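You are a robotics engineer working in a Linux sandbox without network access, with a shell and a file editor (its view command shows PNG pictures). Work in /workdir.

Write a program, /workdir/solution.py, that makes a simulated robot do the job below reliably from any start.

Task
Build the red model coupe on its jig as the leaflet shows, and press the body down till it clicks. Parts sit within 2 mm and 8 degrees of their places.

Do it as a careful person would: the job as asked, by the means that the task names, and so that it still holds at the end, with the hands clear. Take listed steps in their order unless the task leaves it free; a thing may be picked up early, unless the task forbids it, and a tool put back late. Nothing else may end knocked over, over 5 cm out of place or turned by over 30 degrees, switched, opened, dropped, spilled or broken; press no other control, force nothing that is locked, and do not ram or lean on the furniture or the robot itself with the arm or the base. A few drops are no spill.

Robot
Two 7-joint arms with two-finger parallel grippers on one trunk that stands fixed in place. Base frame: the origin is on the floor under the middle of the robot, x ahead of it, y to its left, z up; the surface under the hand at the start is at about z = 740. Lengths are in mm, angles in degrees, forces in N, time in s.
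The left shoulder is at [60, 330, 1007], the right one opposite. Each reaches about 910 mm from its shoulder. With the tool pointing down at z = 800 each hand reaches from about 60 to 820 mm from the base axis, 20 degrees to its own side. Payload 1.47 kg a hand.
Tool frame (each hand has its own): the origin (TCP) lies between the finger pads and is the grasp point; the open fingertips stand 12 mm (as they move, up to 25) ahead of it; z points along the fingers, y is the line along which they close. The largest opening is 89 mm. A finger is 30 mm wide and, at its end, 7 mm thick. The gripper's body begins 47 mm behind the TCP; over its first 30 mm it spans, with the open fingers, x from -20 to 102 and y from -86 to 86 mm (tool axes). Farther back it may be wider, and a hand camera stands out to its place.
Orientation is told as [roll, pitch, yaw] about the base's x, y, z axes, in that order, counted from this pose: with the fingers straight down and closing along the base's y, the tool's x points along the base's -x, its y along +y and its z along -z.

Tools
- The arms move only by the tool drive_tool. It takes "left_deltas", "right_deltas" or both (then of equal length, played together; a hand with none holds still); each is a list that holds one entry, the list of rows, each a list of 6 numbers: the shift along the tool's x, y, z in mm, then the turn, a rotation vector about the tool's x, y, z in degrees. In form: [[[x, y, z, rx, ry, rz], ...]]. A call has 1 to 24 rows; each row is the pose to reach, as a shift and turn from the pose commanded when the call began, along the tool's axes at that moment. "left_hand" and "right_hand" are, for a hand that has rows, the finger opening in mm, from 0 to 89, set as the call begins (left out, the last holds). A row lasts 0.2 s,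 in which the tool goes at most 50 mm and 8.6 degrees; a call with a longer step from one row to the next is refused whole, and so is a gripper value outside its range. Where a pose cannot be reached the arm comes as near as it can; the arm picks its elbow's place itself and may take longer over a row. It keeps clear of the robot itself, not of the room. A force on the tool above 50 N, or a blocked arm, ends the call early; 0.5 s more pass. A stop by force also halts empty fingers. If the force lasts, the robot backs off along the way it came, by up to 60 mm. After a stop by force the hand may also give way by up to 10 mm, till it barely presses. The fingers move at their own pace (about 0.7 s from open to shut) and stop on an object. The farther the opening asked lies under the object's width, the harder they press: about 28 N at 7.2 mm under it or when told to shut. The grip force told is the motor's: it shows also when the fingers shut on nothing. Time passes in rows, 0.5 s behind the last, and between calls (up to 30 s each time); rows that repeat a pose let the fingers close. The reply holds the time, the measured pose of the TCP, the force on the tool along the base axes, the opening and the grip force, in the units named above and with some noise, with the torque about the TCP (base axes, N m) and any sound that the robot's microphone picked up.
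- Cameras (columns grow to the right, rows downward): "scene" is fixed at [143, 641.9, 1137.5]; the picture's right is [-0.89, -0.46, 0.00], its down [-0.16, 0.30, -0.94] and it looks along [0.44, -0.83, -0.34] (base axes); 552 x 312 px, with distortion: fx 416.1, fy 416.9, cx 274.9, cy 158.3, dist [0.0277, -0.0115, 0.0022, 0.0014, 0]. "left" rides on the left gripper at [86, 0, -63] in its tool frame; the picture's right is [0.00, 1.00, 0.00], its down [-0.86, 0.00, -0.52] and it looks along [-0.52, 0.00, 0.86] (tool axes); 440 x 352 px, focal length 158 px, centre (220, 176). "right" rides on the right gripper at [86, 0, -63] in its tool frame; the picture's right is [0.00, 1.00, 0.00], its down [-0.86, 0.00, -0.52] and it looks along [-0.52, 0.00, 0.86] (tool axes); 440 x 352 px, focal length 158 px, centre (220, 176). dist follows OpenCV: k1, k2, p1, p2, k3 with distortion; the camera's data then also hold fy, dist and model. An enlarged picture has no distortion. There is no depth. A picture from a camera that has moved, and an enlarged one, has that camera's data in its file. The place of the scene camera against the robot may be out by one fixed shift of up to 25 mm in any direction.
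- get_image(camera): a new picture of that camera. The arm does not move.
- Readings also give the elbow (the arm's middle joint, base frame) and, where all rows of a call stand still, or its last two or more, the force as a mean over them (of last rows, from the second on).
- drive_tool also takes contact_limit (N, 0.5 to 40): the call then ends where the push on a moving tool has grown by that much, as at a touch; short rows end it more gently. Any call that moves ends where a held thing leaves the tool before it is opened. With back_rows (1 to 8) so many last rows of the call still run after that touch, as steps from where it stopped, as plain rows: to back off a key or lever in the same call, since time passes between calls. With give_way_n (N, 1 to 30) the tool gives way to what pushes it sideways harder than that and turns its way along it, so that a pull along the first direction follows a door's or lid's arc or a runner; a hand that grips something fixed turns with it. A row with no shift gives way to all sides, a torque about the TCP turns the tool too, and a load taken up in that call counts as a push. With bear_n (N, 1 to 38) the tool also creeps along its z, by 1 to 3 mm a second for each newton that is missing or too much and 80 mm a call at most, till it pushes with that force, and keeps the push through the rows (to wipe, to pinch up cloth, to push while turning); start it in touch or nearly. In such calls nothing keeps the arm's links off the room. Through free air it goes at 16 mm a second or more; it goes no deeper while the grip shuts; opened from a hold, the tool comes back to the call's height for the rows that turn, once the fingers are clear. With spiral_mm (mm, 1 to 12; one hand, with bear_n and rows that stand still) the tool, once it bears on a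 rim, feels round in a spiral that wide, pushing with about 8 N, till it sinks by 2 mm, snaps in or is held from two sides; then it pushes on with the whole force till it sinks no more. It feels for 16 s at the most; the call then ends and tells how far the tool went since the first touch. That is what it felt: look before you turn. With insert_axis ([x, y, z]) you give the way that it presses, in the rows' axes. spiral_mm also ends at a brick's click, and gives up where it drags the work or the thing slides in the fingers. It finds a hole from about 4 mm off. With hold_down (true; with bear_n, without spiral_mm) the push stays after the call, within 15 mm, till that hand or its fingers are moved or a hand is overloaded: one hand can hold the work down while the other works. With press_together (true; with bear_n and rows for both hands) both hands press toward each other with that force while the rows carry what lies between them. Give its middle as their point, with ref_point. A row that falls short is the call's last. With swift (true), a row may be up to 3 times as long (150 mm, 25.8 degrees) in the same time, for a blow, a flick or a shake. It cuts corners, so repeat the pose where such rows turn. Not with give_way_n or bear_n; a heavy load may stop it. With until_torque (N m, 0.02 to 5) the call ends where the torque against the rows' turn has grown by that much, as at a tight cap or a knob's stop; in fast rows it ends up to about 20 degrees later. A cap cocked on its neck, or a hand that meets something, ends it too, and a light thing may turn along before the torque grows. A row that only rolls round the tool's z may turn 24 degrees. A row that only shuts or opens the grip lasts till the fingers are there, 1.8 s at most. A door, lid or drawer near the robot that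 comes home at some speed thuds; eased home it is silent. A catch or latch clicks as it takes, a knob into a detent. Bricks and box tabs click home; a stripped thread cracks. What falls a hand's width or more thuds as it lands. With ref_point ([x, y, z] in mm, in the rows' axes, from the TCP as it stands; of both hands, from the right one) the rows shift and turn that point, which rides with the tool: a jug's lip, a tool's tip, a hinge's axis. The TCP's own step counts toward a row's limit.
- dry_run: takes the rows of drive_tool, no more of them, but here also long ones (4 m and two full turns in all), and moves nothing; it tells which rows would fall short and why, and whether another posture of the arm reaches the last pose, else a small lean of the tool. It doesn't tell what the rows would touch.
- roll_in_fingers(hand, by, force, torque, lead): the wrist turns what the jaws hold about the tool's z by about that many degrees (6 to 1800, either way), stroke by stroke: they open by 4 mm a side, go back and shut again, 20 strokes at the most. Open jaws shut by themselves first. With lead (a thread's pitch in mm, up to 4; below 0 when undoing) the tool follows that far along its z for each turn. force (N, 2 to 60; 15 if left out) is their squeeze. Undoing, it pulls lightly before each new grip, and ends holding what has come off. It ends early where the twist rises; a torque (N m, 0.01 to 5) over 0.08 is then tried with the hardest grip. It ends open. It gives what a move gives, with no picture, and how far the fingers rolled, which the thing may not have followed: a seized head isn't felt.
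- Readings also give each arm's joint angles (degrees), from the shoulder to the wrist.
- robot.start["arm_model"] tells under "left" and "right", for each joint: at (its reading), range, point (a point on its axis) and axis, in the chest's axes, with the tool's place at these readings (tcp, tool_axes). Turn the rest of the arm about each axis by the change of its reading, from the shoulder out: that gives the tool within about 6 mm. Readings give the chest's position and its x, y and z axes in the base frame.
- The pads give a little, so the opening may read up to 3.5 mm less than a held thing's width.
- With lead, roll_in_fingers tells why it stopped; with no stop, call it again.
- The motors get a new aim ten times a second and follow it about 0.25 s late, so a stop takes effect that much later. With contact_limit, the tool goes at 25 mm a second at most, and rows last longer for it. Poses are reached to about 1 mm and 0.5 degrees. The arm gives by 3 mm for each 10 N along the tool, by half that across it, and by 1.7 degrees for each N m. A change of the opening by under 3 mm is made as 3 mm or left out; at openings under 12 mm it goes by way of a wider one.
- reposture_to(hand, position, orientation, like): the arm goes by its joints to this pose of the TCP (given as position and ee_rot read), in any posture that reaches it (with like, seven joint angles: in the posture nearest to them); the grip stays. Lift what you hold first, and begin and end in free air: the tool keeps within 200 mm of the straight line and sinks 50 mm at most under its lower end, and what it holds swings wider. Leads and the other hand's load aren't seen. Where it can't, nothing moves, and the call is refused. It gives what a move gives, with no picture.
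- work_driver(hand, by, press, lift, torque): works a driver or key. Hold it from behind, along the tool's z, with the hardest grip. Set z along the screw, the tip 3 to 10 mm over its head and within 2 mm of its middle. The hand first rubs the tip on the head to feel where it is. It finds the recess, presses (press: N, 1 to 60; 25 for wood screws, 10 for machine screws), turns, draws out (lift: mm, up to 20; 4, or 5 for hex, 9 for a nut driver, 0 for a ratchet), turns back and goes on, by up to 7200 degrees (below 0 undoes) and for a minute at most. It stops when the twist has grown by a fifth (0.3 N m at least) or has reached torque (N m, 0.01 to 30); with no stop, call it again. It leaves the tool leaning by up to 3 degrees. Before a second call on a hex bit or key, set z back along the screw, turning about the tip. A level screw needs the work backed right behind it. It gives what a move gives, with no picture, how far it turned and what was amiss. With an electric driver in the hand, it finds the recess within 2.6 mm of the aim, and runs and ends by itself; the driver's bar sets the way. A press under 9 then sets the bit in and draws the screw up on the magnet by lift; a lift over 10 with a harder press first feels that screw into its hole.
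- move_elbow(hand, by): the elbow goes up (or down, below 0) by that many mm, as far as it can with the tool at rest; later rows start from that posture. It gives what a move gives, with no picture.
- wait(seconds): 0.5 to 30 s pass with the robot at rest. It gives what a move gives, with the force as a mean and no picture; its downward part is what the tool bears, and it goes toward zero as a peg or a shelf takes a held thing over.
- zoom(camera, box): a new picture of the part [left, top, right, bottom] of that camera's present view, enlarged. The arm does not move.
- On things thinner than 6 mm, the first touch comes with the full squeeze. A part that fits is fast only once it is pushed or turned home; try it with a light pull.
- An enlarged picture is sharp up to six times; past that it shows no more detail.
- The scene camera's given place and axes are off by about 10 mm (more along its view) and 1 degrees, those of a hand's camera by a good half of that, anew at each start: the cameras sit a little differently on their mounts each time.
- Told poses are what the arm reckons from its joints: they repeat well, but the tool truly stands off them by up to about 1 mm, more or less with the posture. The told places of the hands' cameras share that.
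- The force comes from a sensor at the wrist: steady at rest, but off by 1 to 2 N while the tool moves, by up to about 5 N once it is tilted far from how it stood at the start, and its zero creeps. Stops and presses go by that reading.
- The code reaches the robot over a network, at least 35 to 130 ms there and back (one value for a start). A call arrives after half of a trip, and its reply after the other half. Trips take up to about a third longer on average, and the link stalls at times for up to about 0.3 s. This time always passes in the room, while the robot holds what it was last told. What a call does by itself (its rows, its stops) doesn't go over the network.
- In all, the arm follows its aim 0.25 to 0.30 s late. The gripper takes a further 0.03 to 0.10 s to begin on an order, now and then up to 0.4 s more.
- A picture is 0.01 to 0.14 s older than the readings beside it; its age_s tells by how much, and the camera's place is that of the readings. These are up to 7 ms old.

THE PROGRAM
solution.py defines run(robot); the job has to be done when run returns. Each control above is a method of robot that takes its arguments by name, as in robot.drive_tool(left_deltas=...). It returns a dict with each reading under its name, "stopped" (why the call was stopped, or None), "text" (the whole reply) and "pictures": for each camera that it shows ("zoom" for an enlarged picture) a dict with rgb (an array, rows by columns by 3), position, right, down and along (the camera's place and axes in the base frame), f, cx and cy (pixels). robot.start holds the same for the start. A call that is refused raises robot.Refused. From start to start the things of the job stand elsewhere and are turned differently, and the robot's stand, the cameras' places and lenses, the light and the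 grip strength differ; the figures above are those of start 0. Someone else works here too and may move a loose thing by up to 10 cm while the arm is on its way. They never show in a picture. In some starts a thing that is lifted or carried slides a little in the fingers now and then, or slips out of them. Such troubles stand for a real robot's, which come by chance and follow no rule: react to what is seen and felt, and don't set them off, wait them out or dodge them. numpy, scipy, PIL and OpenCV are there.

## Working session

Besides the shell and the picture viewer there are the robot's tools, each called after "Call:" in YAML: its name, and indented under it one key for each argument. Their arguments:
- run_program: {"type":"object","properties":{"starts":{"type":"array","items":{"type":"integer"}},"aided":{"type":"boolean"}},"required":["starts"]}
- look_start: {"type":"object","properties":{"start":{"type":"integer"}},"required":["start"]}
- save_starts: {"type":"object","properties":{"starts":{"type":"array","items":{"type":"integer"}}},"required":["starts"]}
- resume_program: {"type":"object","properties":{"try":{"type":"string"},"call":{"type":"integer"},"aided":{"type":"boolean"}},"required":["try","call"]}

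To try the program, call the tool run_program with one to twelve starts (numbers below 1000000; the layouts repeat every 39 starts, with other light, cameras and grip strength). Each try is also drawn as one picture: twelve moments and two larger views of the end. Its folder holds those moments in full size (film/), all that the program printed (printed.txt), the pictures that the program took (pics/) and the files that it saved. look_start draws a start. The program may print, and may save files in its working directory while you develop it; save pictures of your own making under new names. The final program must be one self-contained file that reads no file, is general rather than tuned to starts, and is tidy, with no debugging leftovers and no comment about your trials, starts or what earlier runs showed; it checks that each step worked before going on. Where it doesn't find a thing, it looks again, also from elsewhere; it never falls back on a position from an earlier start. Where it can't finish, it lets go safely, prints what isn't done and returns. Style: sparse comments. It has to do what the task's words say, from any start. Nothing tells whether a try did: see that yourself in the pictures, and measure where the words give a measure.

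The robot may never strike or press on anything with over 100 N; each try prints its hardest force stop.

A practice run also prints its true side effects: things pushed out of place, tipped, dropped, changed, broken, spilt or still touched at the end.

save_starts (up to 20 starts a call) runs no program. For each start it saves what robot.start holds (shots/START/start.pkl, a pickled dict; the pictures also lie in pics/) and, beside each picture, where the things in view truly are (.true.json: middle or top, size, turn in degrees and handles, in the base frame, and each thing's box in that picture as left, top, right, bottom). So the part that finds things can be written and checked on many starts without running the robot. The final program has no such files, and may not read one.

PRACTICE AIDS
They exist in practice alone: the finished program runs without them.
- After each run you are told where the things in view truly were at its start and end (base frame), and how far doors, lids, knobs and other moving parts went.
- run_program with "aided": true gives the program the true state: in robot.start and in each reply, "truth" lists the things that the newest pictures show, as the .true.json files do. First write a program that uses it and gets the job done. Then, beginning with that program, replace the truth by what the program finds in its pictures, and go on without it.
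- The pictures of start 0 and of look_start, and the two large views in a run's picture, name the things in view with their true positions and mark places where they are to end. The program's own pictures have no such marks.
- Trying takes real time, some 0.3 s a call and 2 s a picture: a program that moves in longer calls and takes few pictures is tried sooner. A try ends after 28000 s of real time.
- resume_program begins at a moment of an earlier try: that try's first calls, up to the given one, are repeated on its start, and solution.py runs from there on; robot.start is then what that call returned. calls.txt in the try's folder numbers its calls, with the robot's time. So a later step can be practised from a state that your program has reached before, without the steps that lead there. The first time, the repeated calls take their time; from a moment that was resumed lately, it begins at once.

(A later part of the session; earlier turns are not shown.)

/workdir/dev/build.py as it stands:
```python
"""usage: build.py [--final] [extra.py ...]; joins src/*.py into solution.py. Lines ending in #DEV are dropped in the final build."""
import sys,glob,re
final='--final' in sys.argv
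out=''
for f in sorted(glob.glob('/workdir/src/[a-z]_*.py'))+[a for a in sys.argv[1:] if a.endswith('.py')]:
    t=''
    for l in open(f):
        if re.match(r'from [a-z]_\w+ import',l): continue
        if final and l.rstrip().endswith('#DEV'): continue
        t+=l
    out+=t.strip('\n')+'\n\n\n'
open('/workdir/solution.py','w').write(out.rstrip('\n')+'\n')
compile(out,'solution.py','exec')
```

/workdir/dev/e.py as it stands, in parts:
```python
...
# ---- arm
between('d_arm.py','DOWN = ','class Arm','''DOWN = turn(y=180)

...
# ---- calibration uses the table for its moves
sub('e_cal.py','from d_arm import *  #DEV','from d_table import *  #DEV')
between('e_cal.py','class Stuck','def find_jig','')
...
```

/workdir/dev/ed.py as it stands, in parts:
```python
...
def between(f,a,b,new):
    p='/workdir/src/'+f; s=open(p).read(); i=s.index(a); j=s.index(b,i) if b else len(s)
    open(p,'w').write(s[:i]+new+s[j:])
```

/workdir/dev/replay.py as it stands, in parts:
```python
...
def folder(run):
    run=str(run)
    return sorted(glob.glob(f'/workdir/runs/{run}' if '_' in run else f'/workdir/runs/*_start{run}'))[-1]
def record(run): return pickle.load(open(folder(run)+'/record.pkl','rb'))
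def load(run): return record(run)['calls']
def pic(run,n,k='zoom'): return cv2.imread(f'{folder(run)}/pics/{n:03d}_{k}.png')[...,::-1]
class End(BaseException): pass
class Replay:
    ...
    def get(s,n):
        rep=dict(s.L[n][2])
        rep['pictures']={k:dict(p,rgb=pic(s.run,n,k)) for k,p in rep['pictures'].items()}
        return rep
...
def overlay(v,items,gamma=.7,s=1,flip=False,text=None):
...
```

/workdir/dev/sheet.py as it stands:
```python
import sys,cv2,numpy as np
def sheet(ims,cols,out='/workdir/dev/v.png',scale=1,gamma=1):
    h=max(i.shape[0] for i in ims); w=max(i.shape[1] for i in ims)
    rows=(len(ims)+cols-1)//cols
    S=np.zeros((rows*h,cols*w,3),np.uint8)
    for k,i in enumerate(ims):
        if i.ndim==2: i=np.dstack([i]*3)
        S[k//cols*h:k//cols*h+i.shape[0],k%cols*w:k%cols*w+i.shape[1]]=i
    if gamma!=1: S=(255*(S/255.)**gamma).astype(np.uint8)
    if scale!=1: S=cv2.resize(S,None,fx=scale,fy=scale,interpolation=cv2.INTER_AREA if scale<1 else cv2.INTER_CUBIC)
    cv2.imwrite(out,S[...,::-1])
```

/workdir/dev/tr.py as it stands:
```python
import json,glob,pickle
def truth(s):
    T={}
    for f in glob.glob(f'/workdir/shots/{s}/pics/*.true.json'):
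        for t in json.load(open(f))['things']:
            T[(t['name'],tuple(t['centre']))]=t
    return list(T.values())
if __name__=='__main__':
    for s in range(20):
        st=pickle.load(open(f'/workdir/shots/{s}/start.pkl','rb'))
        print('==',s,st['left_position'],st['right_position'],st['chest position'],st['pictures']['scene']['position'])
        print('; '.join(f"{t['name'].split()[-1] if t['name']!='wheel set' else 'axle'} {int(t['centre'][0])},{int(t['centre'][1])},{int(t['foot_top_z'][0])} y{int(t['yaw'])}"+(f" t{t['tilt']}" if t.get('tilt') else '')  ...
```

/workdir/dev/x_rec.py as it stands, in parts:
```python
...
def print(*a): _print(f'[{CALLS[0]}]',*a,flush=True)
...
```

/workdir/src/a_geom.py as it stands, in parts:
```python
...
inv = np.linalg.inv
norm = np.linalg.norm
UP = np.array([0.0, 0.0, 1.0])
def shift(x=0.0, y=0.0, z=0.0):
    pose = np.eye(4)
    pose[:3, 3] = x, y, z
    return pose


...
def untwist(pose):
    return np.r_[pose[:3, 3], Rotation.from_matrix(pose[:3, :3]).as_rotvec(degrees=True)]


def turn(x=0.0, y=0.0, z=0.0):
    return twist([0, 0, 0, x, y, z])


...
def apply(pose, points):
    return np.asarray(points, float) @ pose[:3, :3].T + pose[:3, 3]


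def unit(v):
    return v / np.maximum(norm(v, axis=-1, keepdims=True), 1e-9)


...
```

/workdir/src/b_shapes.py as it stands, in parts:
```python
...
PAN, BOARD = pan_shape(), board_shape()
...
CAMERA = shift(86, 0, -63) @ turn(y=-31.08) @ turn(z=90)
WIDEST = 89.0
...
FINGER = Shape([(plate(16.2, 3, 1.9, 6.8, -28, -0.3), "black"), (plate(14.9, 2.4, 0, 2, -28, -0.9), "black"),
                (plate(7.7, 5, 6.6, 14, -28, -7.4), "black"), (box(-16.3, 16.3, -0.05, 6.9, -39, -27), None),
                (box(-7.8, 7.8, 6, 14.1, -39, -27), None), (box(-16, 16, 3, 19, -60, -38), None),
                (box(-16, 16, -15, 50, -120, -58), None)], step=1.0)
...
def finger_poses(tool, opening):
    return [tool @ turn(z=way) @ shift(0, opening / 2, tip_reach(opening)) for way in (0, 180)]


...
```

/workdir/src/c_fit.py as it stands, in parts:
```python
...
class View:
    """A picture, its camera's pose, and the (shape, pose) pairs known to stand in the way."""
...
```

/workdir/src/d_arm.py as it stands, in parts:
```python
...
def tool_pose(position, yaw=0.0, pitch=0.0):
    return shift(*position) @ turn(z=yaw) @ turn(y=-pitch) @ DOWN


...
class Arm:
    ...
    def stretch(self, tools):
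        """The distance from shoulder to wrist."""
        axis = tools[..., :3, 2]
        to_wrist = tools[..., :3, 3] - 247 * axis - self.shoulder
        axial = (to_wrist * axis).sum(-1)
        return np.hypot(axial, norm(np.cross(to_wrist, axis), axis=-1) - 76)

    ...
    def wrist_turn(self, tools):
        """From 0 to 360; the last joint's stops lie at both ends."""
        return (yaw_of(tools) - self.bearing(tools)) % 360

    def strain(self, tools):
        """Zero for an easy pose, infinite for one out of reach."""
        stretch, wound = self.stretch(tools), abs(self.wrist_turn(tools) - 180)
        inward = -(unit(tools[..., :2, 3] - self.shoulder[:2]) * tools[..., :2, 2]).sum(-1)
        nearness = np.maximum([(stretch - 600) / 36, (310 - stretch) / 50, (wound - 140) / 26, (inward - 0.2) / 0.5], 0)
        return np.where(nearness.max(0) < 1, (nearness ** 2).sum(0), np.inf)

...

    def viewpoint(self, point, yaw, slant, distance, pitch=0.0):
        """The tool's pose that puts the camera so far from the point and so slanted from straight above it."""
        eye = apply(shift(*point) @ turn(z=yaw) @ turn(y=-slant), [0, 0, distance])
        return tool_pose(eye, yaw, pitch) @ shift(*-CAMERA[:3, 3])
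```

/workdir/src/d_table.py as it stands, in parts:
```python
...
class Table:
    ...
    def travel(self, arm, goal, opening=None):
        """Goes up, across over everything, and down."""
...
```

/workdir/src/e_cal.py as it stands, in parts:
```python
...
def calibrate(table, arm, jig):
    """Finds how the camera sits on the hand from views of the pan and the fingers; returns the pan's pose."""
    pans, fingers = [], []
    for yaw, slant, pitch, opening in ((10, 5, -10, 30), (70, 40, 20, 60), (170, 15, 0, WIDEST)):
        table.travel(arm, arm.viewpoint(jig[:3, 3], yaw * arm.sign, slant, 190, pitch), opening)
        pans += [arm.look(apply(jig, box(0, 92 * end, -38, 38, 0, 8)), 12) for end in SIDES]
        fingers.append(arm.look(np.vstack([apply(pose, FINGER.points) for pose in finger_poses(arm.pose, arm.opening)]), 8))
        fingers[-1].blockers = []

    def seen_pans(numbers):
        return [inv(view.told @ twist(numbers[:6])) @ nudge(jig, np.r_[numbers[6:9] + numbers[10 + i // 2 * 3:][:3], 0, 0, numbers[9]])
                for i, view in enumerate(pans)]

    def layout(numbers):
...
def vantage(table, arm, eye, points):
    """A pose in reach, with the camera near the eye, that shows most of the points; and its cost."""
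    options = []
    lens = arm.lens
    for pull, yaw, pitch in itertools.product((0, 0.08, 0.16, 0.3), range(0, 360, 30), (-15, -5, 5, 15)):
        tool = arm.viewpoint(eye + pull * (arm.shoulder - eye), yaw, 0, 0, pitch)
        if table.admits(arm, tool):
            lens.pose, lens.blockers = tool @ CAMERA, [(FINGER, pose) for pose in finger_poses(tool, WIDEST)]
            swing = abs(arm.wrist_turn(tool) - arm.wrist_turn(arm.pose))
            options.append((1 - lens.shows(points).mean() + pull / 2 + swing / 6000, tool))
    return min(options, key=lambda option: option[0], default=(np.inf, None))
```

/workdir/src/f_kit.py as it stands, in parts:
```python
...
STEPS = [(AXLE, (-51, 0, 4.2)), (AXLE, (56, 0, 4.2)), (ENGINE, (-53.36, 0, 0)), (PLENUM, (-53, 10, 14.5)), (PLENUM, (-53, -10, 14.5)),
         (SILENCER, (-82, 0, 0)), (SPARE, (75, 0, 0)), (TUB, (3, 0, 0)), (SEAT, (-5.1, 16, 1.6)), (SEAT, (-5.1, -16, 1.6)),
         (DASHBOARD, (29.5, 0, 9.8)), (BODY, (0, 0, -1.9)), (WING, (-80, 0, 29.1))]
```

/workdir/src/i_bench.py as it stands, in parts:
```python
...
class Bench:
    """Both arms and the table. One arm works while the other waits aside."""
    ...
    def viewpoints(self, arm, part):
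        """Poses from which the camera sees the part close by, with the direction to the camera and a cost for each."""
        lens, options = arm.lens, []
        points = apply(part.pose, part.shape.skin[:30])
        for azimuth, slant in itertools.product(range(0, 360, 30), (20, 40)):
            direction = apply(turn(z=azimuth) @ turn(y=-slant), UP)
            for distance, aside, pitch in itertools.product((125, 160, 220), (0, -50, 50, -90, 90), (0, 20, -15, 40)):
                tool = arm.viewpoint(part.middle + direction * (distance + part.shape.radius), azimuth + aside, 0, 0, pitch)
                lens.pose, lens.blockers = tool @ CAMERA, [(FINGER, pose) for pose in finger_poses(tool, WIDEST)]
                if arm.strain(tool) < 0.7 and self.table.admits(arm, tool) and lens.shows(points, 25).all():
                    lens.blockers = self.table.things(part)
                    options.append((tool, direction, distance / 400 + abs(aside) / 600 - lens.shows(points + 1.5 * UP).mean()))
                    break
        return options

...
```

View /workdir/dev/v.png

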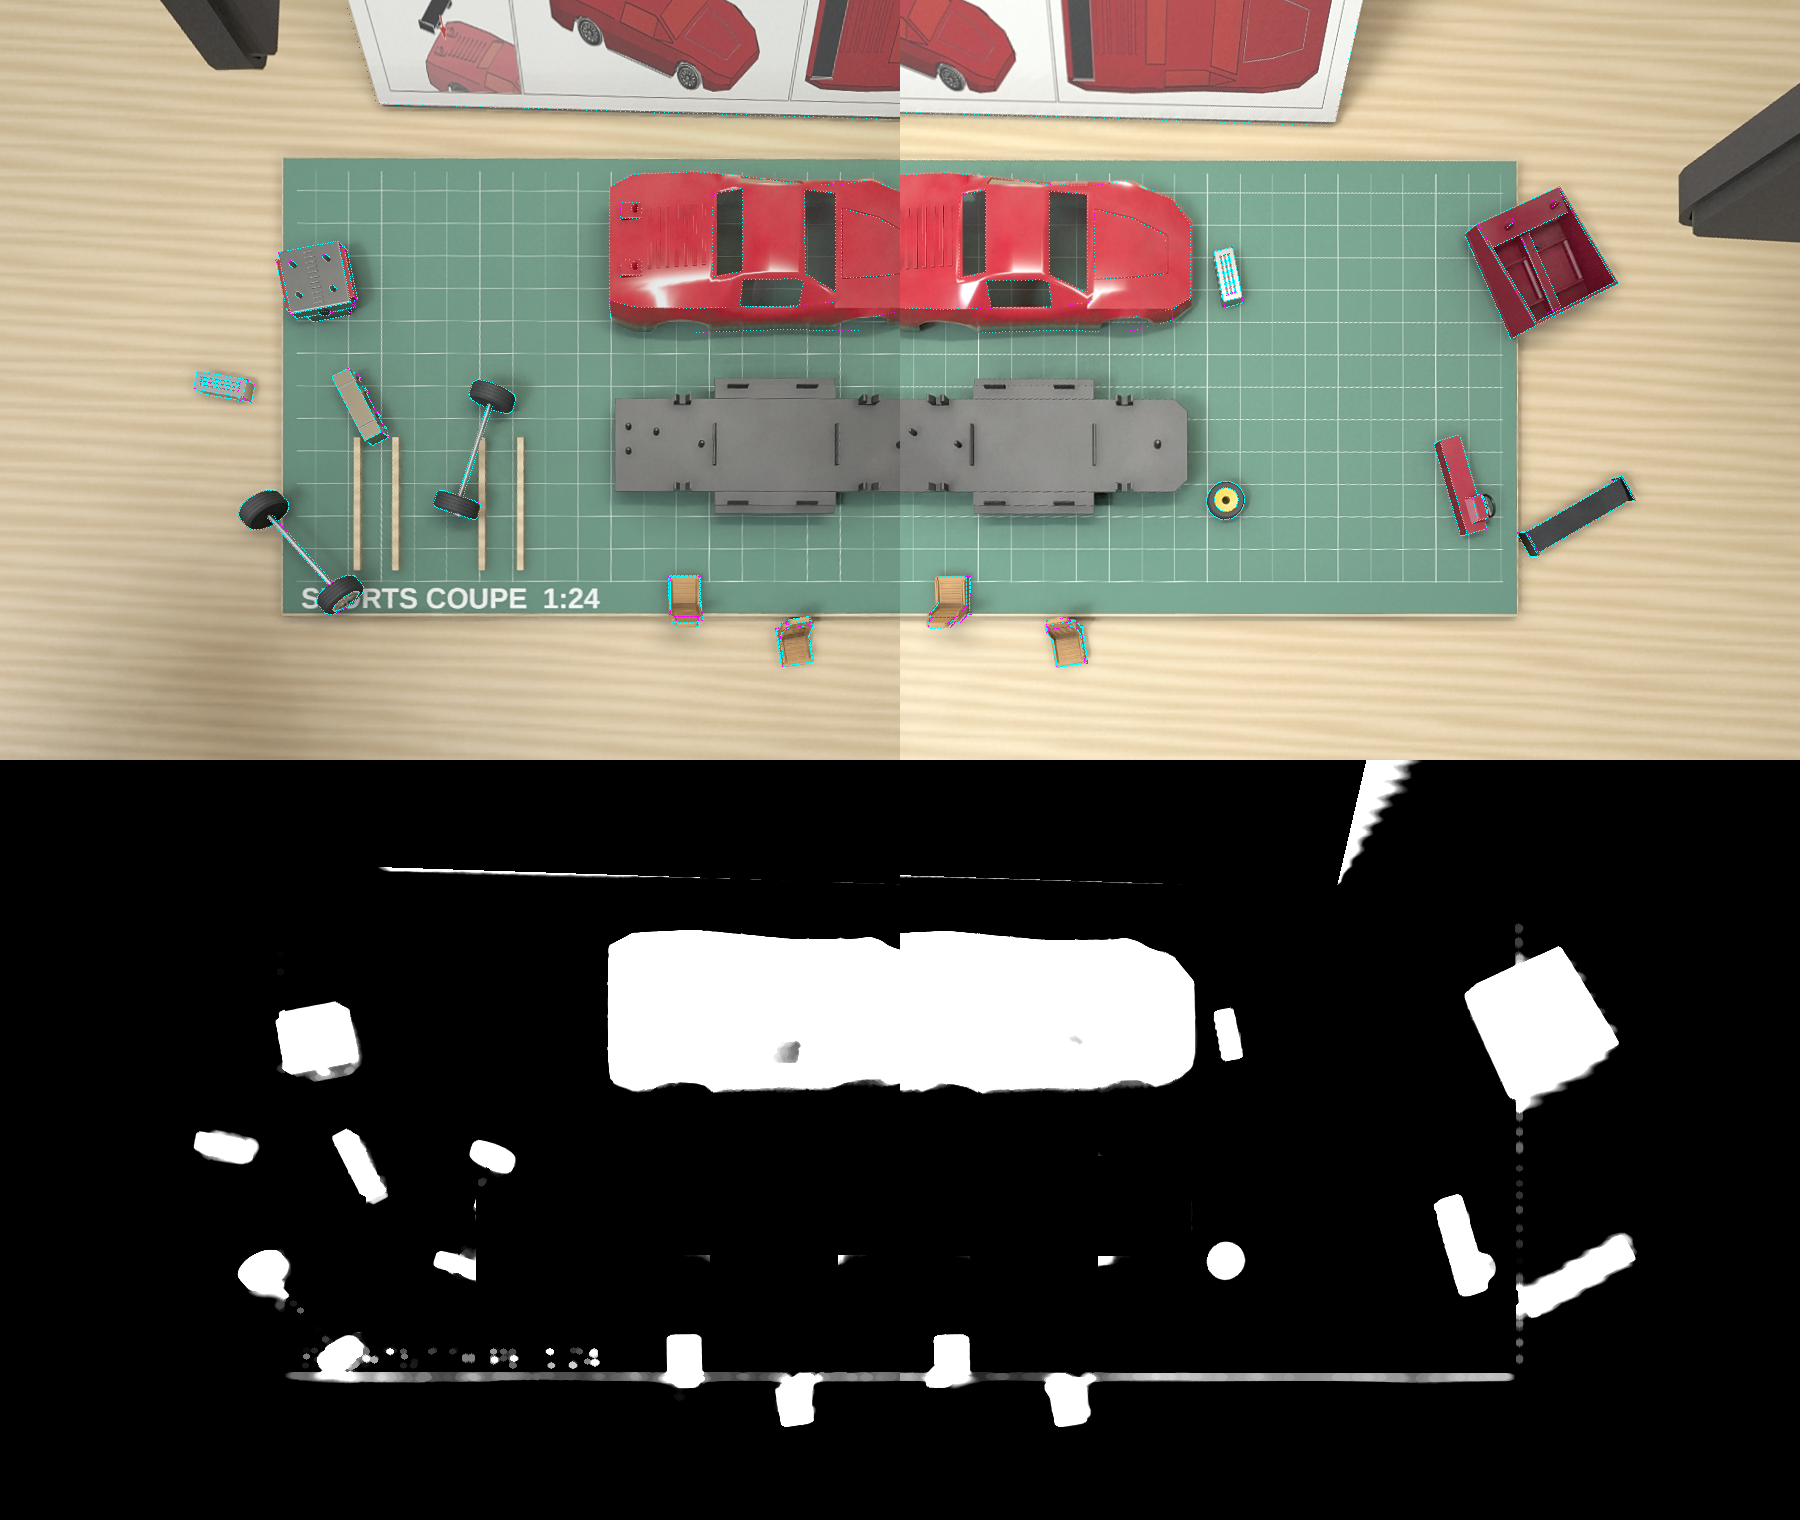

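```bash
cd /workdir && cat runs/010_start0/calls.txt; python3 - <<'E'
from dev.ed import *
between('d_arm.py','    def viewpoint',None,'''    def viewpoint(self, eye, yaw, pitch=0.0):
        """The tool's pose that puts the camera at the eye."""
        return tool_pose(eye, yaw, pitch) @ shift(*-CAMERA[:3, 3])

    def eased(self, tool, pivot):
        """The pose tipped about the pivot, toward the shoulder, as far as the reach demands."""
        axis = unit(np.cross(pivot - self.shoulder, UP))
        tools = np.array([shift(*pivot) @ turn(*axis * tip) @ shift(*-pivot) @ tool for tip in range(0, 40, 3)])
        return tools[np.argmin(self.strain(tools) + 0.1 * np.arange(len(tools)))]
''')
sub('e_cal.py','''        table.travel(arm, arm.viewpoint(jig[:3, 3], yaw * arm.sign, slant, 190, pitch), opening)
''','''        eye = jig[:3, 3] + apply(turn(z=yaw * arm.sign) @ turn(y=-slant), 190 * UP)
        table.travel(arm, arm.eased(arm.viewpoint(eye, yaw * arm.sign, pitch), jig[:3, 3]), opening)
''')
sub('e_cal.py','yaw, 0, 0, pitch)','yaw, pitch)')
sub('i_bench.py','azimuth + aside, 0, 0, pitch)','azimuth + aside, pitch)')
E
cd dev; python3 - <<'E'
from replay import *
from i_bench import *
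import tr
class R: pass
for s in range(20):
    r=R(); r.start=pickle.load(open(f'../shots/{s}/start.pkl','rb'))
    j=np.array([t for t in tr.truth(s) if 'pan' in t['name']][0]['centre']); o=[]
    for arm in Bench(r).arms:
        for yaw, slant, pitch, opening in ((10, 5, -10, 30), (70, 40, 20, 60), (170, 15, 0, WIDEST)):
            eye = j + apply(turn(z=yaw * arm.sign) @ turn(y=-slant), 190 * UP); t=arm.viewpoint(eye, yaw * arm.sign, pitch); e=arm.eased(t,j)
            o.append('%d/%d/%.1f/%d'%(arm.stretch(t),norm(untwist(inv(t)@e)[3:])+.5,arm.strain(e),arm.wrist_turn(e)))
    print(s,j,*o)
E
```

```text
1 4.2 s drive_tool
2 6.7 s drive_tool
3 6.8 s zoom
4 6.9 s zoom
5 9.5 s drive_tool
6 10.5 s drive_tool
0 [580. -95. 769.] 594/0/0.1/329 524/0/0.0/258 476/0/0.0/164 677/12/0.0/43 649/9/0.0/116 578/0/0.0/210
1 [580.   5. 769.] 633/6/0.0/322 586/0/0.0/250 524/0/0.0/155 628/3/0.1/37 579/0/0.0/108 519/0/0.0/203
2 [ 630. -145.  769.] 627/3/0.4/335 540/0/0.0/265 503/0/0.0/171 745/24/0.0/42 718/18/0.0/118 647/6/0.0/211
3 [580. -95. 769.] 594/0/0.1/329 524/0/0.0/258 477/0/0.0/164 677/12/0.0/43 649/9/0.0/116 578/0/0.0/210
4 [580. -95. 769.] 594/0/0.1/329 524/0/0.0/258 476/0/0.0/164 677/12/0.0/43 648/9/0.0/116 578/0/0.0/210
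5 [ 630. -145.  769.] 627/3/0.4/335 540/0/0.0/265 503/0/0.0/171 745/24/0.0/42 718/18/0.0/118 647/6/0.0/211
6 [580.   5. 769.] 633/6/0.0/322 586/0/0.0/250 524/0/0.0/155 628/3/0.1/37 579/0/0.0/108 519/0/0.0/203
7 [630. -95. 769.] 640/6/0.2/331 565/0/0.0/261 520/0/0.0/166 718/18/0.0/40 682/12/0.1/114 615/3/0.0/208
8 [580.   5. 769.] 633/6/0.0/322 586/0/0.0/250 525/0/0.0/155 628/3/0.1/37 579/0/0.0/108 519/0/0.0/203
9 [580. -95. 769.] 594/0/0.1/329 524/0/0.0/258 477/0/0.0/164 677/12/0.0/43 649/9/0.0/116 578/0/0.0/210
10 [580. -95. 769.] 594/0/0.1/329 525/0/0.0/258 477/0/0.0/164 677/12/0.0/43 649/9/0.0/116 578/0/0.0/210
11 [ 630. -145.  769.] 627/3/0.4/335 540/0/0.0/265 503/0/0.0/171 745/24/0.0/42 718/18/0.0/118 647/6/0.0/211
12 [630. -45. 769.] 657/9/0.1/328 593/0/0.0/257 541/0/0.0/162 694/15/0.0/37 648/9/0.0/110 586/0/0.0/204
13 [ 580. -145.  769.] 580/0/0.3/334 498/0/0.0/263 458/0/0.0/169 705/15/0.1/45 686/12/0.1/119 611/0/0.1/214
14 [580. -45. 769.] 612/3/0.1/326 554/0/0.0/254 499/0/0.0/160 651/9/0.0/40 613/3/0.0/112 547/0/0.0/207
15 [580. -95. 769.] 594/0/0.1/329 524/0/0.0/258 476/0/0.0/164 677/12/0.0/43 648/9/0.0/116 578/0/0.0/210
16 [630. -45. 769.] 657/9/0.1/328 593/0/0.0/257 541/0/0.0/162 694/15/0.0/37 649/9/0.0/110 587/0/0.0/204
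17 [630. -95. 769.] 641/6/0.2/331 565/0/0.0/261 520/0/0.0/166 718/18/0.0/40 682/12/0.1/114 615/3/0.0/208
18 [580.   5. 769.] 633/6/0.0/322 586/0/0.0/250 525/0/0.0/155 628/3/0.1/37 579/0/0.0/108 519/0/0.0/203
19 [580.   5. 769.] 632/6/0.0/322 586/0/0.0/250 524/0/0.0/155 628/3/0.1/37 579/0/0.0/108 519/0/0.0/203
```

```bash
cd /workdir && python3 - <<'E'
from dev.ed import *
sub('e_cal.py','((10, 5, -10, 30), (70, 40, 20, 60), (170, 15, 0, WIDEST))','((20, 5, -10, 30), (80, 40, 20, 60), (180, 15, 0, WIDEST))')
sub('/workdir/dev/replay.py','''def pic(run,n,k='zoom'): return cv2.imread(f'{folder(run)}/pics/{n:03d}_{k}.png')[...,::-1]''','''import functools
@functools.cache
def files(run):
    z=sorted(glob.glob(folder(run)+'/pics/*_zoom.png'),key=lambda f:int(f.split('/')[-1].split('_')[0]))
    return dict(zip([i for i,c in enumerate(load(run)) if c[0]=='zoom'],z))
def pic(run,n,k='zoom'): return cv2.imread(files(run)[n] if n else f'{folder(run)}/pics/000_{k}.png')[...,::-1]''')
E
python3 dev/build.py dev/x_probe.py dev/x_rec.py
```

```text
(no output)
```

Call:
run_program:
  starts: [0]

```text
start 0: the program crashed; ended at 609 s after 446 calls; force stops 0; side effects: none; picture: runs/011_start0/film.png
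truly, at the start (base frame, mm): wheel set middle [518.0, 179.0, 763.0], turned -48.0 degrees; wheel set middle [577.0, 79.0, 763.0], turned -108.0 degrees; engine block middle [678.0, 172.0, 760.0], turned -169.0 degrees; intake plenum middle [621.0, 237.0, 744.0], turned 80.0 degrees; intake plenum middle [684.0, -211.0, 754.0], turned 11.0 degrees; rear silencer middle [605.0, 148.0, 756.0], turned 117.0 degrees; spare wheel middle [550.0, -210.0, 754.0], turned -80.0 degrees; cockpit tub middle [694.0, -398.0, 759.0], turned 27.0 degrees; tan bucket seat middle [490.0, -45.0, 766.0], turned 1.0 degrees; tan bucket seat middle [465.0, -113.0, 756.0], turned -170.0 degrees; cockpit dashboard middle [560.0, -354.0, 757.0], turned 106.0 degrees; rear wing middle [542.0, -424.0, 746.0], turned -150.0 degrees; coupe body middle [692.0, -95.0, 770.0], turned -90.0 degrees; black floor pan middle [580.0, -95.0, 769.0], turned -90.0 degrees; coupe project board middle [620.0, -95.0, 753.0], turned -90.0 degrees
truly, at the end (base frame, mm): wheel set middle [583.0, -44.0, 772.0], turned -91.0 degrees; wheel set middle [581.0, -151.0, 772.0], turned -91.0 degrees; engine block middle [582.0, -42.0, 778.0], turned -90.0 degrees; intake plenum middle [572.0, -42.0, 787.0], turned 89.0 degrees; intake plenum middle [592.0, -42.0, 787.0], turned 90.0 degrees; rear silencer middle [582.0, -13.0, 774.0], turned -89.0 degrees; spare wheel middle [551.0, -211.0, 754.0], turned -80.0 degrees; cockpit tub middle [695.0, -400.0, 758.0], turned 26.0 degrees; tan bucket seat middle [491.0, -45.0, 766.0], turned 1.0 degrees; tan bucket seat middle [465.0, -113.0, 756.0], turned -170.0 degrees; cockpit dashboard middle [561.0, -354.0, 757.0], turned 106.0 degrees; rear wing middle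 [542.0, -424.0, 746.0], turned -150.0 degrees; coupe body middle [693.0, -96.0, 770.0], turned -90.0 degrees; black floor pan middle [581.0, -96.0, 769.0], turned -91.0 degrees; coupe project board middle [621.0, -95.0, 753.0], turned -90.0 degrees; coupe leaflet middle [886.0, -70.0, 873.0], turned -91.0 degrees
out the tool's z of: [330.0, -20.0]"]
[416]     [1.3 0.7 0.5] [-0.7 -0.5  5.6] 42.1 ["left joints allow a turn about the tool's z of: [330.0, -20.0]"]
[417]     [1.4 0.8 0.5] [-0.2 -0.1  6.6] 42.1 ["left joints allow a turn about the tool's z of: [330.0, -20.0]"]
[418]     [1.2 1.  0.2] [-2.1 -1.6  9. ] 42.1 ["left joints allow a turn about the tool's z of: [330.0, -20.0]"]
[419]     [1.3 1.  0.2] [-2.2 -1.2  9. ] 42.1 ["left joints allow a turn about the tool's z of: [330.0, -20.0]"]
[420]     [1.3 1.  0.2] [-1.4 -1.1 10. ] 42.1 ["left joints allow a turn about the tool's z of: [330.0, -20.0]"]
[421]     [1.3 1.  0.1] [-1.7 -1.5 11.5] 42.1 ["left joints allow a turn about the tool's z of: [330.0, -20.0]"]
[422]     [1.2 1.1 0. ] [-2.6 -1.9 13.2] 42.1 ["left joints allow a turn about the tool's z of: [330.0, -20.0]"]
[423]     [1.3 1.2 0. ] [-2.4 -1.9 13.2] 42.1 ["left joints allow a turn about the tool's z of: [330.0, -20.0]"]
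[424]     [ 1.3  1.2 -0.1] [-3.5 -1.7 14.6] 42.1 ["left joints allow a turn about the tool's z of: [330.0, -20.0]"]
[425]     [ 1.3  1.3 -0.1] [-4.  -2.  16.3] 42.1 ["left joints allow a turn about the tool's z of: [330.0, -20.0]"]
[426]     [ 1.3  1.3 -0.2] [-4.8 -2.7 17.7] 42.1 ["left joints allow a turn about the tool's z of: [330.0, -20.0]"]
[427]     [ 1.4  1.4 -0.2] [-4.7 -2.7 17.6] 42.1 ["left joints allow a turn about the tool's z of: [330.0, -20.0]"]
[428]     [ 1.4  1.4 -0.2] [-5.3 -3.4 19.7] 42.1 ["left joints allow a turn about the tool's z of: [330.0, -20.0]"]
[429]     [ 1.4  1.4 -0.2] [-6.2 -4.2 21. ] 42.1 ["left joints allow a turn about the tool's z of: [330.0, -20.0]"]
[430]     [ 1.5  1.4 -0.3] [-6.8 -5.1 22.8] 42.1 ["left joints allow a turn about the tool's z of: [330.0, -20.0]"]
[431] pushed [ 1.34  1.46  0.23 -0.42 -1.02  0.28]
[432] unload [-0.6  2.5 12.2]
[433] open 44.9 [ 0.2 -0.2  0.5]
[435] left [ 1.34  0.42  0.3  -0.51 -0.69  0.65]
[435] ===== spare wheel
[446] examine spare wheel [0.84 0.84 0.27 0.28 0.85] [ 551.6 -210.   754.1] 179
[446] cpu 58
Traceback (most recent call last):
  File "solution.py", line 1464, in run
    try: _run(r)
         ~~~~^^^
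  File "solution.py", line 1394, in run
    arm,tool,held,width=next(plan.picks())
                        ~~~~^^^^^^^^^^^^^^
StopIteration
```

```bash
cd /workdir; sed -e 's/\["[a-z]* joints allow[^"]*"\]//' runs/011_start0/printed.txt | awk '/^\[[0-9]+\]     \[/{n++; if(n%2) next} {print}' | cut -c1-220 | head -230
```

```text
[17] cal left [-0.2 -0.5 -3.9 -0.   0.1 -0. ] 0.27 0.51 0.7
[32] cal right [-0.3 -0.2  1.5 -0.7  0.2 -0.5] 0.15 0.51 0.7
[81] survey [('body', [691.0, -94.0, 771.0]), ('tub', [694.0, -397.0, 758.0]), ('dashboard', [560.0, -352.0, 757.0]), ('spare wheel', [550.0, -209.0, 755.0]), ('seat', [465.0, -113.0, 754.0]), ('seat', [490.0, -45.0, 764
[81] ===== wheel set
[88] examine wheel set [0.68 0.69 0.69 0.08 0.12] [517.6 179.6 761.8] 6
[88]   pick left cost 0.4 own 0.4 direct 0.0 w77 lean 4 roll 0
[91] pre [-0.28 -0.02  0.12  0.01  0.    0.09] 0.68 opening 82.7 83.0
[92] down True [-0.83  0.23  0.94 -0.07  0.03 -0.14] [0.2 0.2 0.4] None
[93] grip 76.8 77.0 27.6 [0.2 0.2 2. ]
[96] hand [0.37 0.47 0.54] [0.5 1.2 0.6] 0.58 76.8
[96] fit cost 0.0053199318472931635 1.3128815325546266
[98] hover [ 0.73 -0.24 -0.36] [ 0.1 -3.5  0.2] 0.72 76.8
[100] pan [ 0.41  0.09 -0.04 -0.01  0.07 -0.05] 0.62
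[101] at [ 1.01 -0.36  9.99  0.1  -0.07  0.01]
[102] at [ 2.01  0.14  9.92  0.1  -0.07  0.01]
[104]     [ 0.3 -0.1  8. ] [ 0.2 -0.   0.1] 76.8 
[106]     [0.2 0.  6.8] [0.2 0.1 0.1] 76.8 
[108]     [ 0.2 -0.2  4.8] [ 0.3 -0.2  0.3] 76.8 
[110]     [0.2 0.1 3.8] [0.5 0.1 0.2] 76.8 
[112]     [0.3 0.3 1.8] [ 0.3 -0.3  0.2] 76.8 
[114]     [0.5 0.1 0.7] [ 0.1 -0.4  0.1] 76.8 
[116]     [0.6 0.4 0.2] [-0.2 -0.7  3. ] 76.8 
[118]     [0.4 0.7 0.2] [-1.5 -1.9  5.9] 76.8 
[120]     [0.4 0.8 0.2] [-2.1 -1.7  7.2] 76.8 
[122]     [0.4 1.  0.1] [-3.4 -3.3 10.4] 76.8 
[124]     [0.5 1.4 0. ] [-3.7 -3.9 11.9] 76.8 
[126]     [0.6 1.6 0. ] [-3.4 -3.  13.9] 76.8 
[128]     [ 0.6  1.6 -0.1] [-4.6 -4.6 17. ] 76.8 
[130]     [ 0.7  1.7 -0.1] [-5.2 -5.4 18.5] 76.8 
[132]     [ 0.8  1.8 -0.1] [-6.3 -7.2 21.7] 76.8 
[135] pushed [ 0.78  1.98  0.21  0.57 -0.4  -0.57]
[136] unload [-2.2  3.2 12.6]
[137] open 80.0 [0.  0.  0.4]
[139] left [ 0.56  1.41 -0.02  0.32  0.93 -0.28]
[139] ===== wheel set
[149] examine wheel set [0.61 0.61 0.48 0.09] [577.6  78.9 761.3] 4
[149]   pick right cost 0.4 own 0.4 direct 0.0 w77 lean 4 roll 0
[153] pre [-0.94  0.13  0.02  0.    0.    0.55] 0.55 opening 82.7 83.0
[154] down True [-1.07  0.22  0.45  0.17  0.16  0.43] [ 0.1  0.2 -0.1] None
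[155] grip 76.8 77.0 27.3 [0.1 0.  0.1]
[158] hand [ 1.56 -0.1  -1.22] [-0.6 -3.6 -0.3] 0.72 76.8
[158] fit cost 0.04088062621949444 3.6394124381713318
[160] hover [ 0.09 -0.03  0.02] [-0.1 -0.  -0.1] 0.73 76.8
[162] pan [ 0.73  0.46  0.6  -0.01 -0.01 -0.02] 0.61
[163] at [ 0.2  -0.41  9.94 -0.18 -0.37  0.13]
[164] at [ 0.18 -0.38  9.92  0.03  0.33  0.05]
[165]     [-0.1  0.5  8.9] [ 0.1 -0.1  0.2] 76.8 
[167]     [-0.1  0.5  7.8] [ 0.1 -0.2  0.2] 76.8 
[169]     [0.1 0.6 5.8] [ 0.1 -0.   0.2] 76.8 
[171]     [-0.3  0.6  3.7] [0.2 0.1 0.1] 76.8 
[173]     [-1.  -0.1  2.8] [-0.1  0.4  0. ] 76.8 
[175]     [-1.  -0.   0.6] [-0.1  0.1 -0.2] 76.8 
[177]     [-1.   0.3  0.1] [-0.2  0.5  1.3] 76.8 
[179]     [-1.1  0.7 -0.1] [ 0.2 -0.6  4.2] 76.8 
[181]     [-1.   0.8 -0.2] [-0.  -1.4  7.7] 76.8 
[183]     [-1.   0.9  0.1] [ 0.4 -2.2  9.4] 76.8 
[185]     [-1.   1.2  0. ] [ 1.8 -3.7 13.1] 76.8 
[187]     [-1.   1.7 -0.2] [ 2.  -4.3 14.7] 76.8 
[189]     [-1.   2.1 -0.2] [ 1.8 -4.3 17.7] 76.8 
[191]     [-1.   2.5 -0.2] [ 2.6 -6.6 21.6] 76.8 
[193]     [-1.1  2.6 -0.2] [ 2.9 -7.7 23.6] 76.8 
[195] pushed [-1.37  2.34 -0.12  0.34  0.01  0.42]
[196] unload [-2.2 -1.  12.2]
[197] open 80.0 [ 0.1  0.3 -0.4]
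[200] left [-1.19  0.94  0.19  0.14  0.29 -0.  ]
[200] ===== engine
[209] examine engine [0.64 0.58 0.59 0.64 0.16 0.13 0.16 0.21 0.11 0.12 0.18 0.14 0.29 0.33] [677.9 171.4 759.6] 1
[209]   pick left cost 0.5 own 0.5 direct 0.0 w38 lean 1 roll 0
[212] pre [-0.02 -0.11 -0.05  0.08 -0.05 -0.83] 0.72 opening 44.1 43.6
[213] down True [-0.43  0.67  0.73  0.08  0.16 -0.33] [-0.1  0.1  0.4] None
[214] grip 37.1 37.6 27.1 [0.1 0.3 0.3]
[217] hand [-0.07  0.74 -0.29] [-1.1 -0.1 -0.1] 0.77 37.1
[217] fit cost 0.0037458189635657044 1.1016557285265158
[219] hover [ 0.12 -0.12 -0.11] [ 0.1  0.1 -0. ] 0.68 37.1
[221] pan [ 0.18  0.62  0.17 -0.04  0.03 -0.06] 0.61
[222] at [-0.76  0.97 10.18  0.53  0.   -0.09]
[223] at [ 0.11 -0.31  9.67  0.03 -0.3  -0.09]
[225]     [ 0.2 -0.5  7.6] [-0.1 -0.1  0.2] 37.1 
[227]     [ 0.1 -0.5  6.6] [-0.  -0.   0.2] 37.1 
[229]     [-0.1 -0.6  4.4] [-0.1  0.2  0. ] 37.1 
[231]     [-0.  -0.5  3.3] [-0.  -0.   0.4] 37.1 
[233]     [ 0.1 -0.5  1.3] [-0.1 -0.1  0.1] 36.7 
[235]     [-0.  -0.6  0.4] [-0.1  0.1  0.2] 36.7 
[237]     [ 0.1 -0.5  0.3] [-0.7 -0.5  4.4] 36.7 
[239]     [ 0.1 -0.5  0.4] [-1.2 -0.7  6. ] 36.7 
[241]     [ 0.2 -0.4  0.3] [-1.9 -2.1  9. ] 36.7 
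[243]     [ 0.3 -0.2  0.3] [-2.8 -2.5 10.5] 36.7 
[245]     [ 0.5 -0.3  0.1] [-4.  -4.  13.6] 36.7 
[247]     [ 0.8 -0.   0.1] [-4.5 -4.3 17.1] 36.7 
[249]     [ 1.1  0.3 -0. ] [-2.5 -3.5 16.2] 36.7 
[251]     [ 1.2  0.5 -0.1] [-4.9 -4.6 19.5] 36.7 
[253]     [ 1.3  0.5 -0.4] [-4.7 -5.1 21.3] 36.7 
[256] pushed [ 1.33  0.34  0.09 -0.15 -0.05 -0.05]
[257] unload [-2.5  3.6 12.3]
[258] open 41.0 [ 0.2 -0.1  0.7]
[261] left [ 1.18  3.48  3.54  2.02 -0.4   0.06]
[261] ===== plenum
[271] examine plenum [0.76 0.69 0.76 0.16 0.14 0.41 0.4  0.65 0.65] [ 685.1 -210.7  754.5] 0
[271]   pick right cost 0.8 own 0.8 direct 0.0 w30 lean 0 roll 0
[273] pre [ 0.03 -0.29 -0.04  0.03  0.   -0.11] 0.86 opening 35.9 36.1
[274] down True [-0.22 -0.41  0.29  0.02  0.27 -0.12] [ 0.1  0.4 -0.1] None
[275] grip 30.0 30.1 27.0 [ 0.2  0.5 -0.1]
[277] hand [ 0.45  0.36 -0.42] [ 0.5 -0.   0.4] 0.88 30.0
[277] fit cost 0.0007036480317379938 0.47747456715840897
[279] hover [ 0.7   0.26 -0.36] [ 0.4 -1.6  0.2] 0.44 30.0
[281] pan [ 0.93  1.29  0.66 -0.04  0.04 -0.13] 0.65
[282] at [ 0.06  1.   10.02 -0.12  0.1   0.3 ]
[283] at [-0.25 -0.39 10.02 -0.12  0.1  -0.2 ]
[284]     [0.6 0.2 8.7] [-0.1 -0.  -0.1] 30.0 
[286]     [0.3 0.5 8. ] [-0.1  0.1 -0.1] 30.0 
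[288]     [0.2 0.4 5.8] [-0.2 -0.  -0.1] 30.0 
[290]     [0.5 0.3 3.9] [-0.   0.1  0.1] 30.0 
[292]     [0.4 0.4 3.4] [ 0.2 -0.5  2.2] 30.0 
[294]     [-0.2  1.1  3.4] [-0.1 -0.3  4. ] 30.0 
[296]     [-0.3  1.7  3.2] [-0.  -0.8  6.7] 30.0 
[298]     [-0.5  1.9  3.1] [ 0.4 -1.4  8.2] 30.0 
[300]     [-0.5  2.2  3. ] [ 1.  -3.  11.8] 30.0 
[302]     [-0.4  2.3  3. ] [ 1.8 -4.3 13.5] 30.0 
[304]     [-0.4  2.4  2.8] [ 1.3 -3.9 16.1] 30.0 
[306]     [-0.4  2.6  2.7] [ 1.6 -4.5 17.4] 30.0 
[308]     [-0.5  2.7  2.5] [ 2.5 -6.8 21.2] 30.0 
[310]     [-0.5  2.8  2.5] [ 2.9 -7.8 23. ] 30.0 
[311] pushed [ 0.05  8.02  6.57  3.87  0.76 -0.45]
[312] unload [-2.3 -0.5 13.3]
[313] open 33.1 [0.1 0.4 0.1]
[316] left [-0.47  6.79  4.66  4.2   0.73 -0.21]
[316] ===== plenum
[327] examine plenum [0.75 0.75 0.36 0.19 0.16 0.38 0.3  0.6  0.24] [620.7 237.3 743.6] 0
[327]   pick left cost 0.9 own 0.9 direct 0.0 w30 lean 0 roll 0
[331] pre [-0.17 -0.17 -0.03  0.05 -0.01  0.21] 0.81 opening 35.9 36.1
[332] down True [-0.7  -0.02 -0.66 -0.41  0.15  0.53] [ 0.2 -0.1  0.7] None
[333] grip 30.0 30.1 27.4 [-0.2 -0.2  0.8]
[336] hand [ 1.4   0.3  -0.18] [ 0.5  6.4 -0.1] 0.54 30.0
[336] fit cost 0.12847426748614832 6.451795305611614
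[339] hover [ 0.   -0.1  -0.32] [-0.4 -2.3 -0.4] 0.49 30.0
[341] pan [ 0.3   0.89  0.39 -0.02 -0.01 -0.65] 0.63
[342] at [ 0.05  0.66 10.22 -0.19  0.11  0.06]
[343] at [-0.54 -0.54 10.12 -0.19  0.11  0.06]
[345]     [0.4 0.6 8.2] [0.2 0.3 0.1] 30.0 
[347]     [0.6 0.6 7.1] [ 0.4  0.1 -0. ] 30.0 
[349]     [0.4 0.4 5.2] [ 0.2  0.1 -0. ] 30.0 
[351]     [0.7 0.5 3.9] [0.3 0.2 2. ] 30.0 
[353]     [0.9 0.7 4. ] [-0.7 -0.3  4. ] 30.0 
[355]     [1.3 0.9 3.8] [-0.3 -0.3  6.5] 30.0 
[357]     [1.4 1.2 3.8] [-0.5 -1.6  8.4] 30.0 
[359]     [1.7 1.4 3.8] [-1.8 -1.9 11. ] 30.0 
[361]     [1.9 1.7 3.6] [-2.7 -2.2 12.8] 30.0 
[363]     [2.1 1.9 3.5] [-4.  -3.7 16. ] 30.0 
[365]     [2.2 2.  3.5] [-4.8 -4.3 17.7] 30.0 
[367]     [2.3 2.1 3.3] [-5.8 -5.5 20.6] 30.0 
[369]     [2.2 2.1 3.1] [-5.2 -5.3 21.8] 30.0 
[371] pushed [ 1.89  1.9   1.48 10.72 -0.36 -0.01]
[372] unload [-0.9  0.3 12.4]
[373] open 32.8 [-0.1  0.   0.7]
[376] left [ 1.79  4.8   4.39 15.1  -0.31  0.04]
[376] ===== silencer
[385] examine silencer [0.7  0.63 0.7  0.64 0.56 0.56 0.18 0.18 0.46 0.45 0.18 0.18 0.68 0.64] [606.4 146.9 755.3] 1
[385]   pick left cost 0.8 own 0.8 direct 0.0 w42 lean 1 roll 0
[388] pre [ 0.06  0.06  0.07 -0.02 -0.1   0.19] 0.72 opening 48.8 48.1
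[389] down True [-0.54  0.2   0.33 -0.1  -0.1  -0.18] [ 0.2 -0.2  0.7] None
[390] grip 42.1 42.1 27.9 [0.4 0.  0.7]
[392] hand [ 0.34  0.13 -0.01] [ 0.1 -0.8 -0.1] 0.77 42.1
[392] fit cost 0.0021100537447795906 0.8268357837615565
[396] hover [ 0.69 -0.37  0.88] [0.8 0.3 0.8] 0.66 42.1
[398] pan [-0.28  0.75  0.64  0.03 -0.09 -0.4 ] 0.46
[399] at [-0.99  0.7   9.78  0.32  0.09 -0.19]
[400] at [ 1.07 -0.06 10.31 -0.07 -0.21  0.22]
[401]     [ 1.2 -0.3  8.9] [ 0.  -0.1 -0.2] 42.1 
[403]     [ 1.2 -0.4  7.7] [ 0.2  0.2 -0.1] 42.1 
[405]     [ 1.2 -0.3  5.9] [ 0.4  0.  -0. ] 42.1 
[407]     [ 1.3 -0.3  5. ] [0.4 0.1 0.1] 42.1 
[409]     [0.7 0.4 3. ] [ 0.4  0.  -0.1] 42.1 
[411]     [0.7 0.4 1.9] [0.1 0.1 0.1] 42.1 
[413]     [0.9 0.6 0.7] [0.3 0.7 1.6] 42.1 
[415]     [1.1 0.7 0.6] [ 0.  -0.1  3.9] 42.1 
[417]     [1.4 0.8 0.5] [-0.2 -0.1  6.6] 42.1 
[419]     [1.3 1.  0.2] [-2.2 -1.2  9. ] 42.1 
[421]     [1.3 1.  0.1] [-1.7 -1.5 11.5] 42.1 
[423]     [1.3 1.2 0. ] [-2.4 -1.9 13.2] 42.1 
[425]     [ 1.3  1.3 -0.1] [-4.  -2.  16.3] 42.1 
[427]     [ 1.4  1.4 -0.2] [-4.7 -2.7 17.6] 42.1 
[429]     [ 1.4  1.4 -0.2] [-6.2 -4.2 21. ] 42.1 
[431] pushed [ 1.34  1.46  0.23 -0.42 -1.02  0.28]
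[432] unload [-0.6  2.5 12.2]
[433] open 44.9 [ 0.2 -0.2  0.5]
[435] left [ 1.34  0.42  0.3  -0.51 -0.69  0.65]
[435] ===== spare wheel
[446] examine spare wheel [0.84 0.84 0.27 0.28 0.85] [ 551.6 -210.   754.1] 179
[446] cpu 58
Traceback (most recent call last):
  File "solution.py", line 1464, in run
    try: _run(r)
         ~~~~^^^
  File "solution.py", line 1394, in run
    arm,tool,held,width=next(plan.picks())
                        ~~~~^^^^^^^^^^^^^^
StopIteration
```

View /workdir/runs/011_start0/film.png

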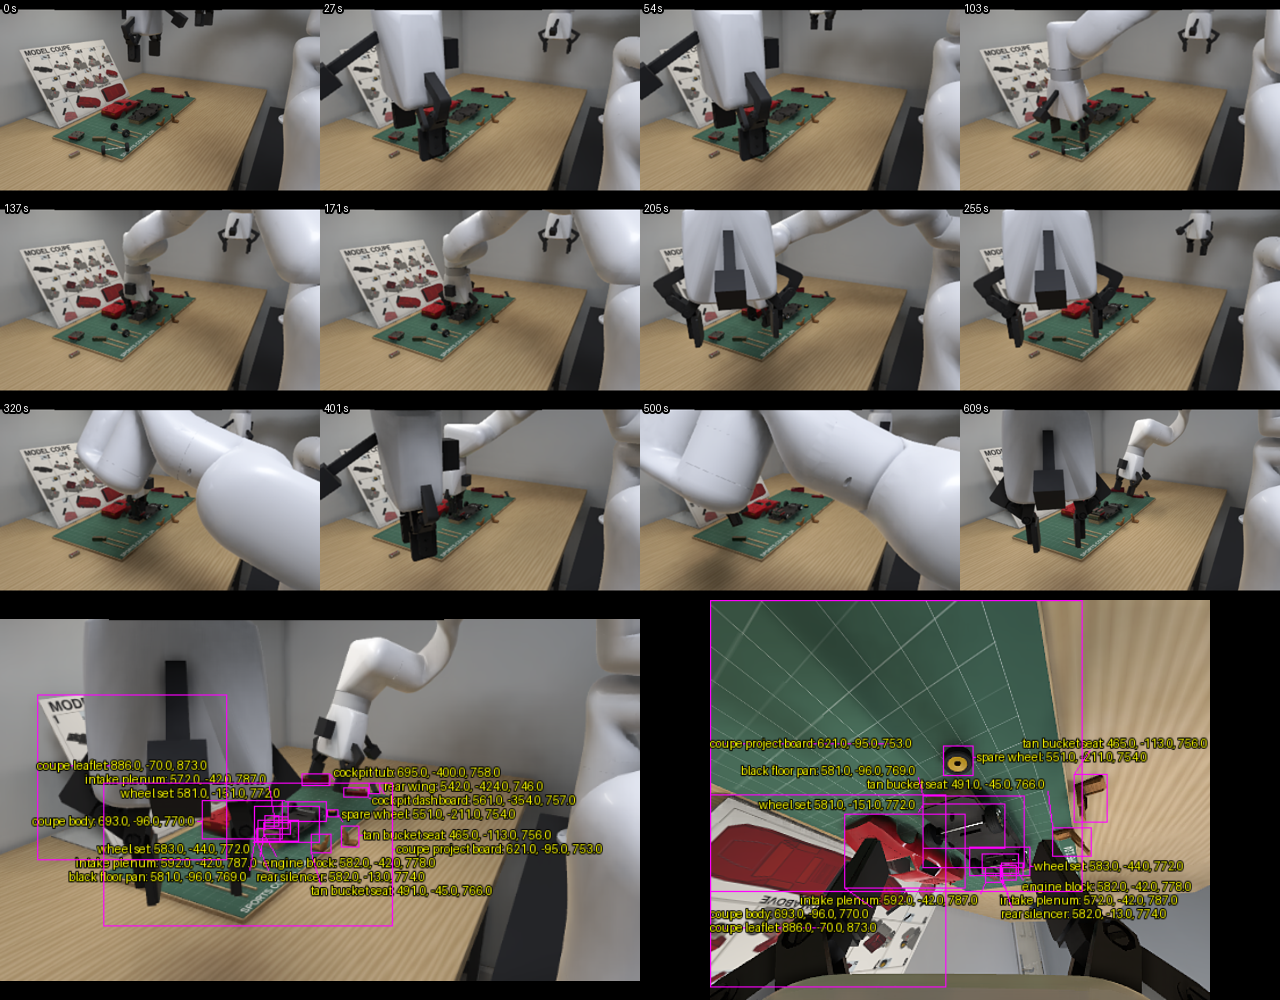

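```bash
cd /workdir && cat > dev/notes.py <<'E'
"""notes.py RUN [what[,what]] [kind] [from-to]: overlays of noted fits"""
from replay import *
from i_bench import *
K={k.name:k for k,_ in STEPS}
def views_of(run,n):
    V=[]
    for d in n['views']:
        P=d['pose']; v=View(dict(rgb=pic(run,d['call']),f=d['focal'],cx=d['centre'][0]+.5,cy=d['centre'][1]+.5,position=P[:3,3],right=P[:3,0],down=P[:3,1],along=P[:3,2]),np.eye(4))
        v.tool,v.opening,v.call=d['tool'],d['opening'],d['call']
        v.blockers=[(FINGER,p) for p in finger_poses(v.tool,v.opening)]+[(s,shift(z=-1.)@p) for s,p in [(PAN,n['jig']),(BOARD,n['jig'])]+[(K[k].shape,p) for k,p,_ in n['others']]]
        V.append(v)
    return V
def select(run,what='',kind='',span='0-99999'):
    a,b=map(int,span.split('-'))
    return [n for n in record(run)['notes'] if (what in('','-') or n['what'] in what.split(',')) and (kind in('','-') or any(n['kind'].startswith(k) for k in kind.split(','))) and a<=n['call']<=b]
if __name__=='__main__':
    import os
    ims=[]
    for run in sys.argv[1].split(','):
      for n in select(run,*sys.argv[2:]):
        for v in views_of(run,n)[:int(os.environ.get('NV',9))]:
            im=overlay(v,[] if os.environ.get('RAW') else [(K[n['kind']].shape,n['pose'])]+([(PAN,n['seen'])] if 'seen' in n else []),text=f"{run} {v.call} {n['what']} {n['kind']}",s=float(os.environ.get('S',440/v.size[0])))
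            ims.append(im)
    print(len(ims)); sheet(ims[:24],int(os.environ.get('C',4)))
E
NV=1 python3 dev/notes.py 0 hand,hover,pushed,left eng,ple,sil
```

```text
16
```

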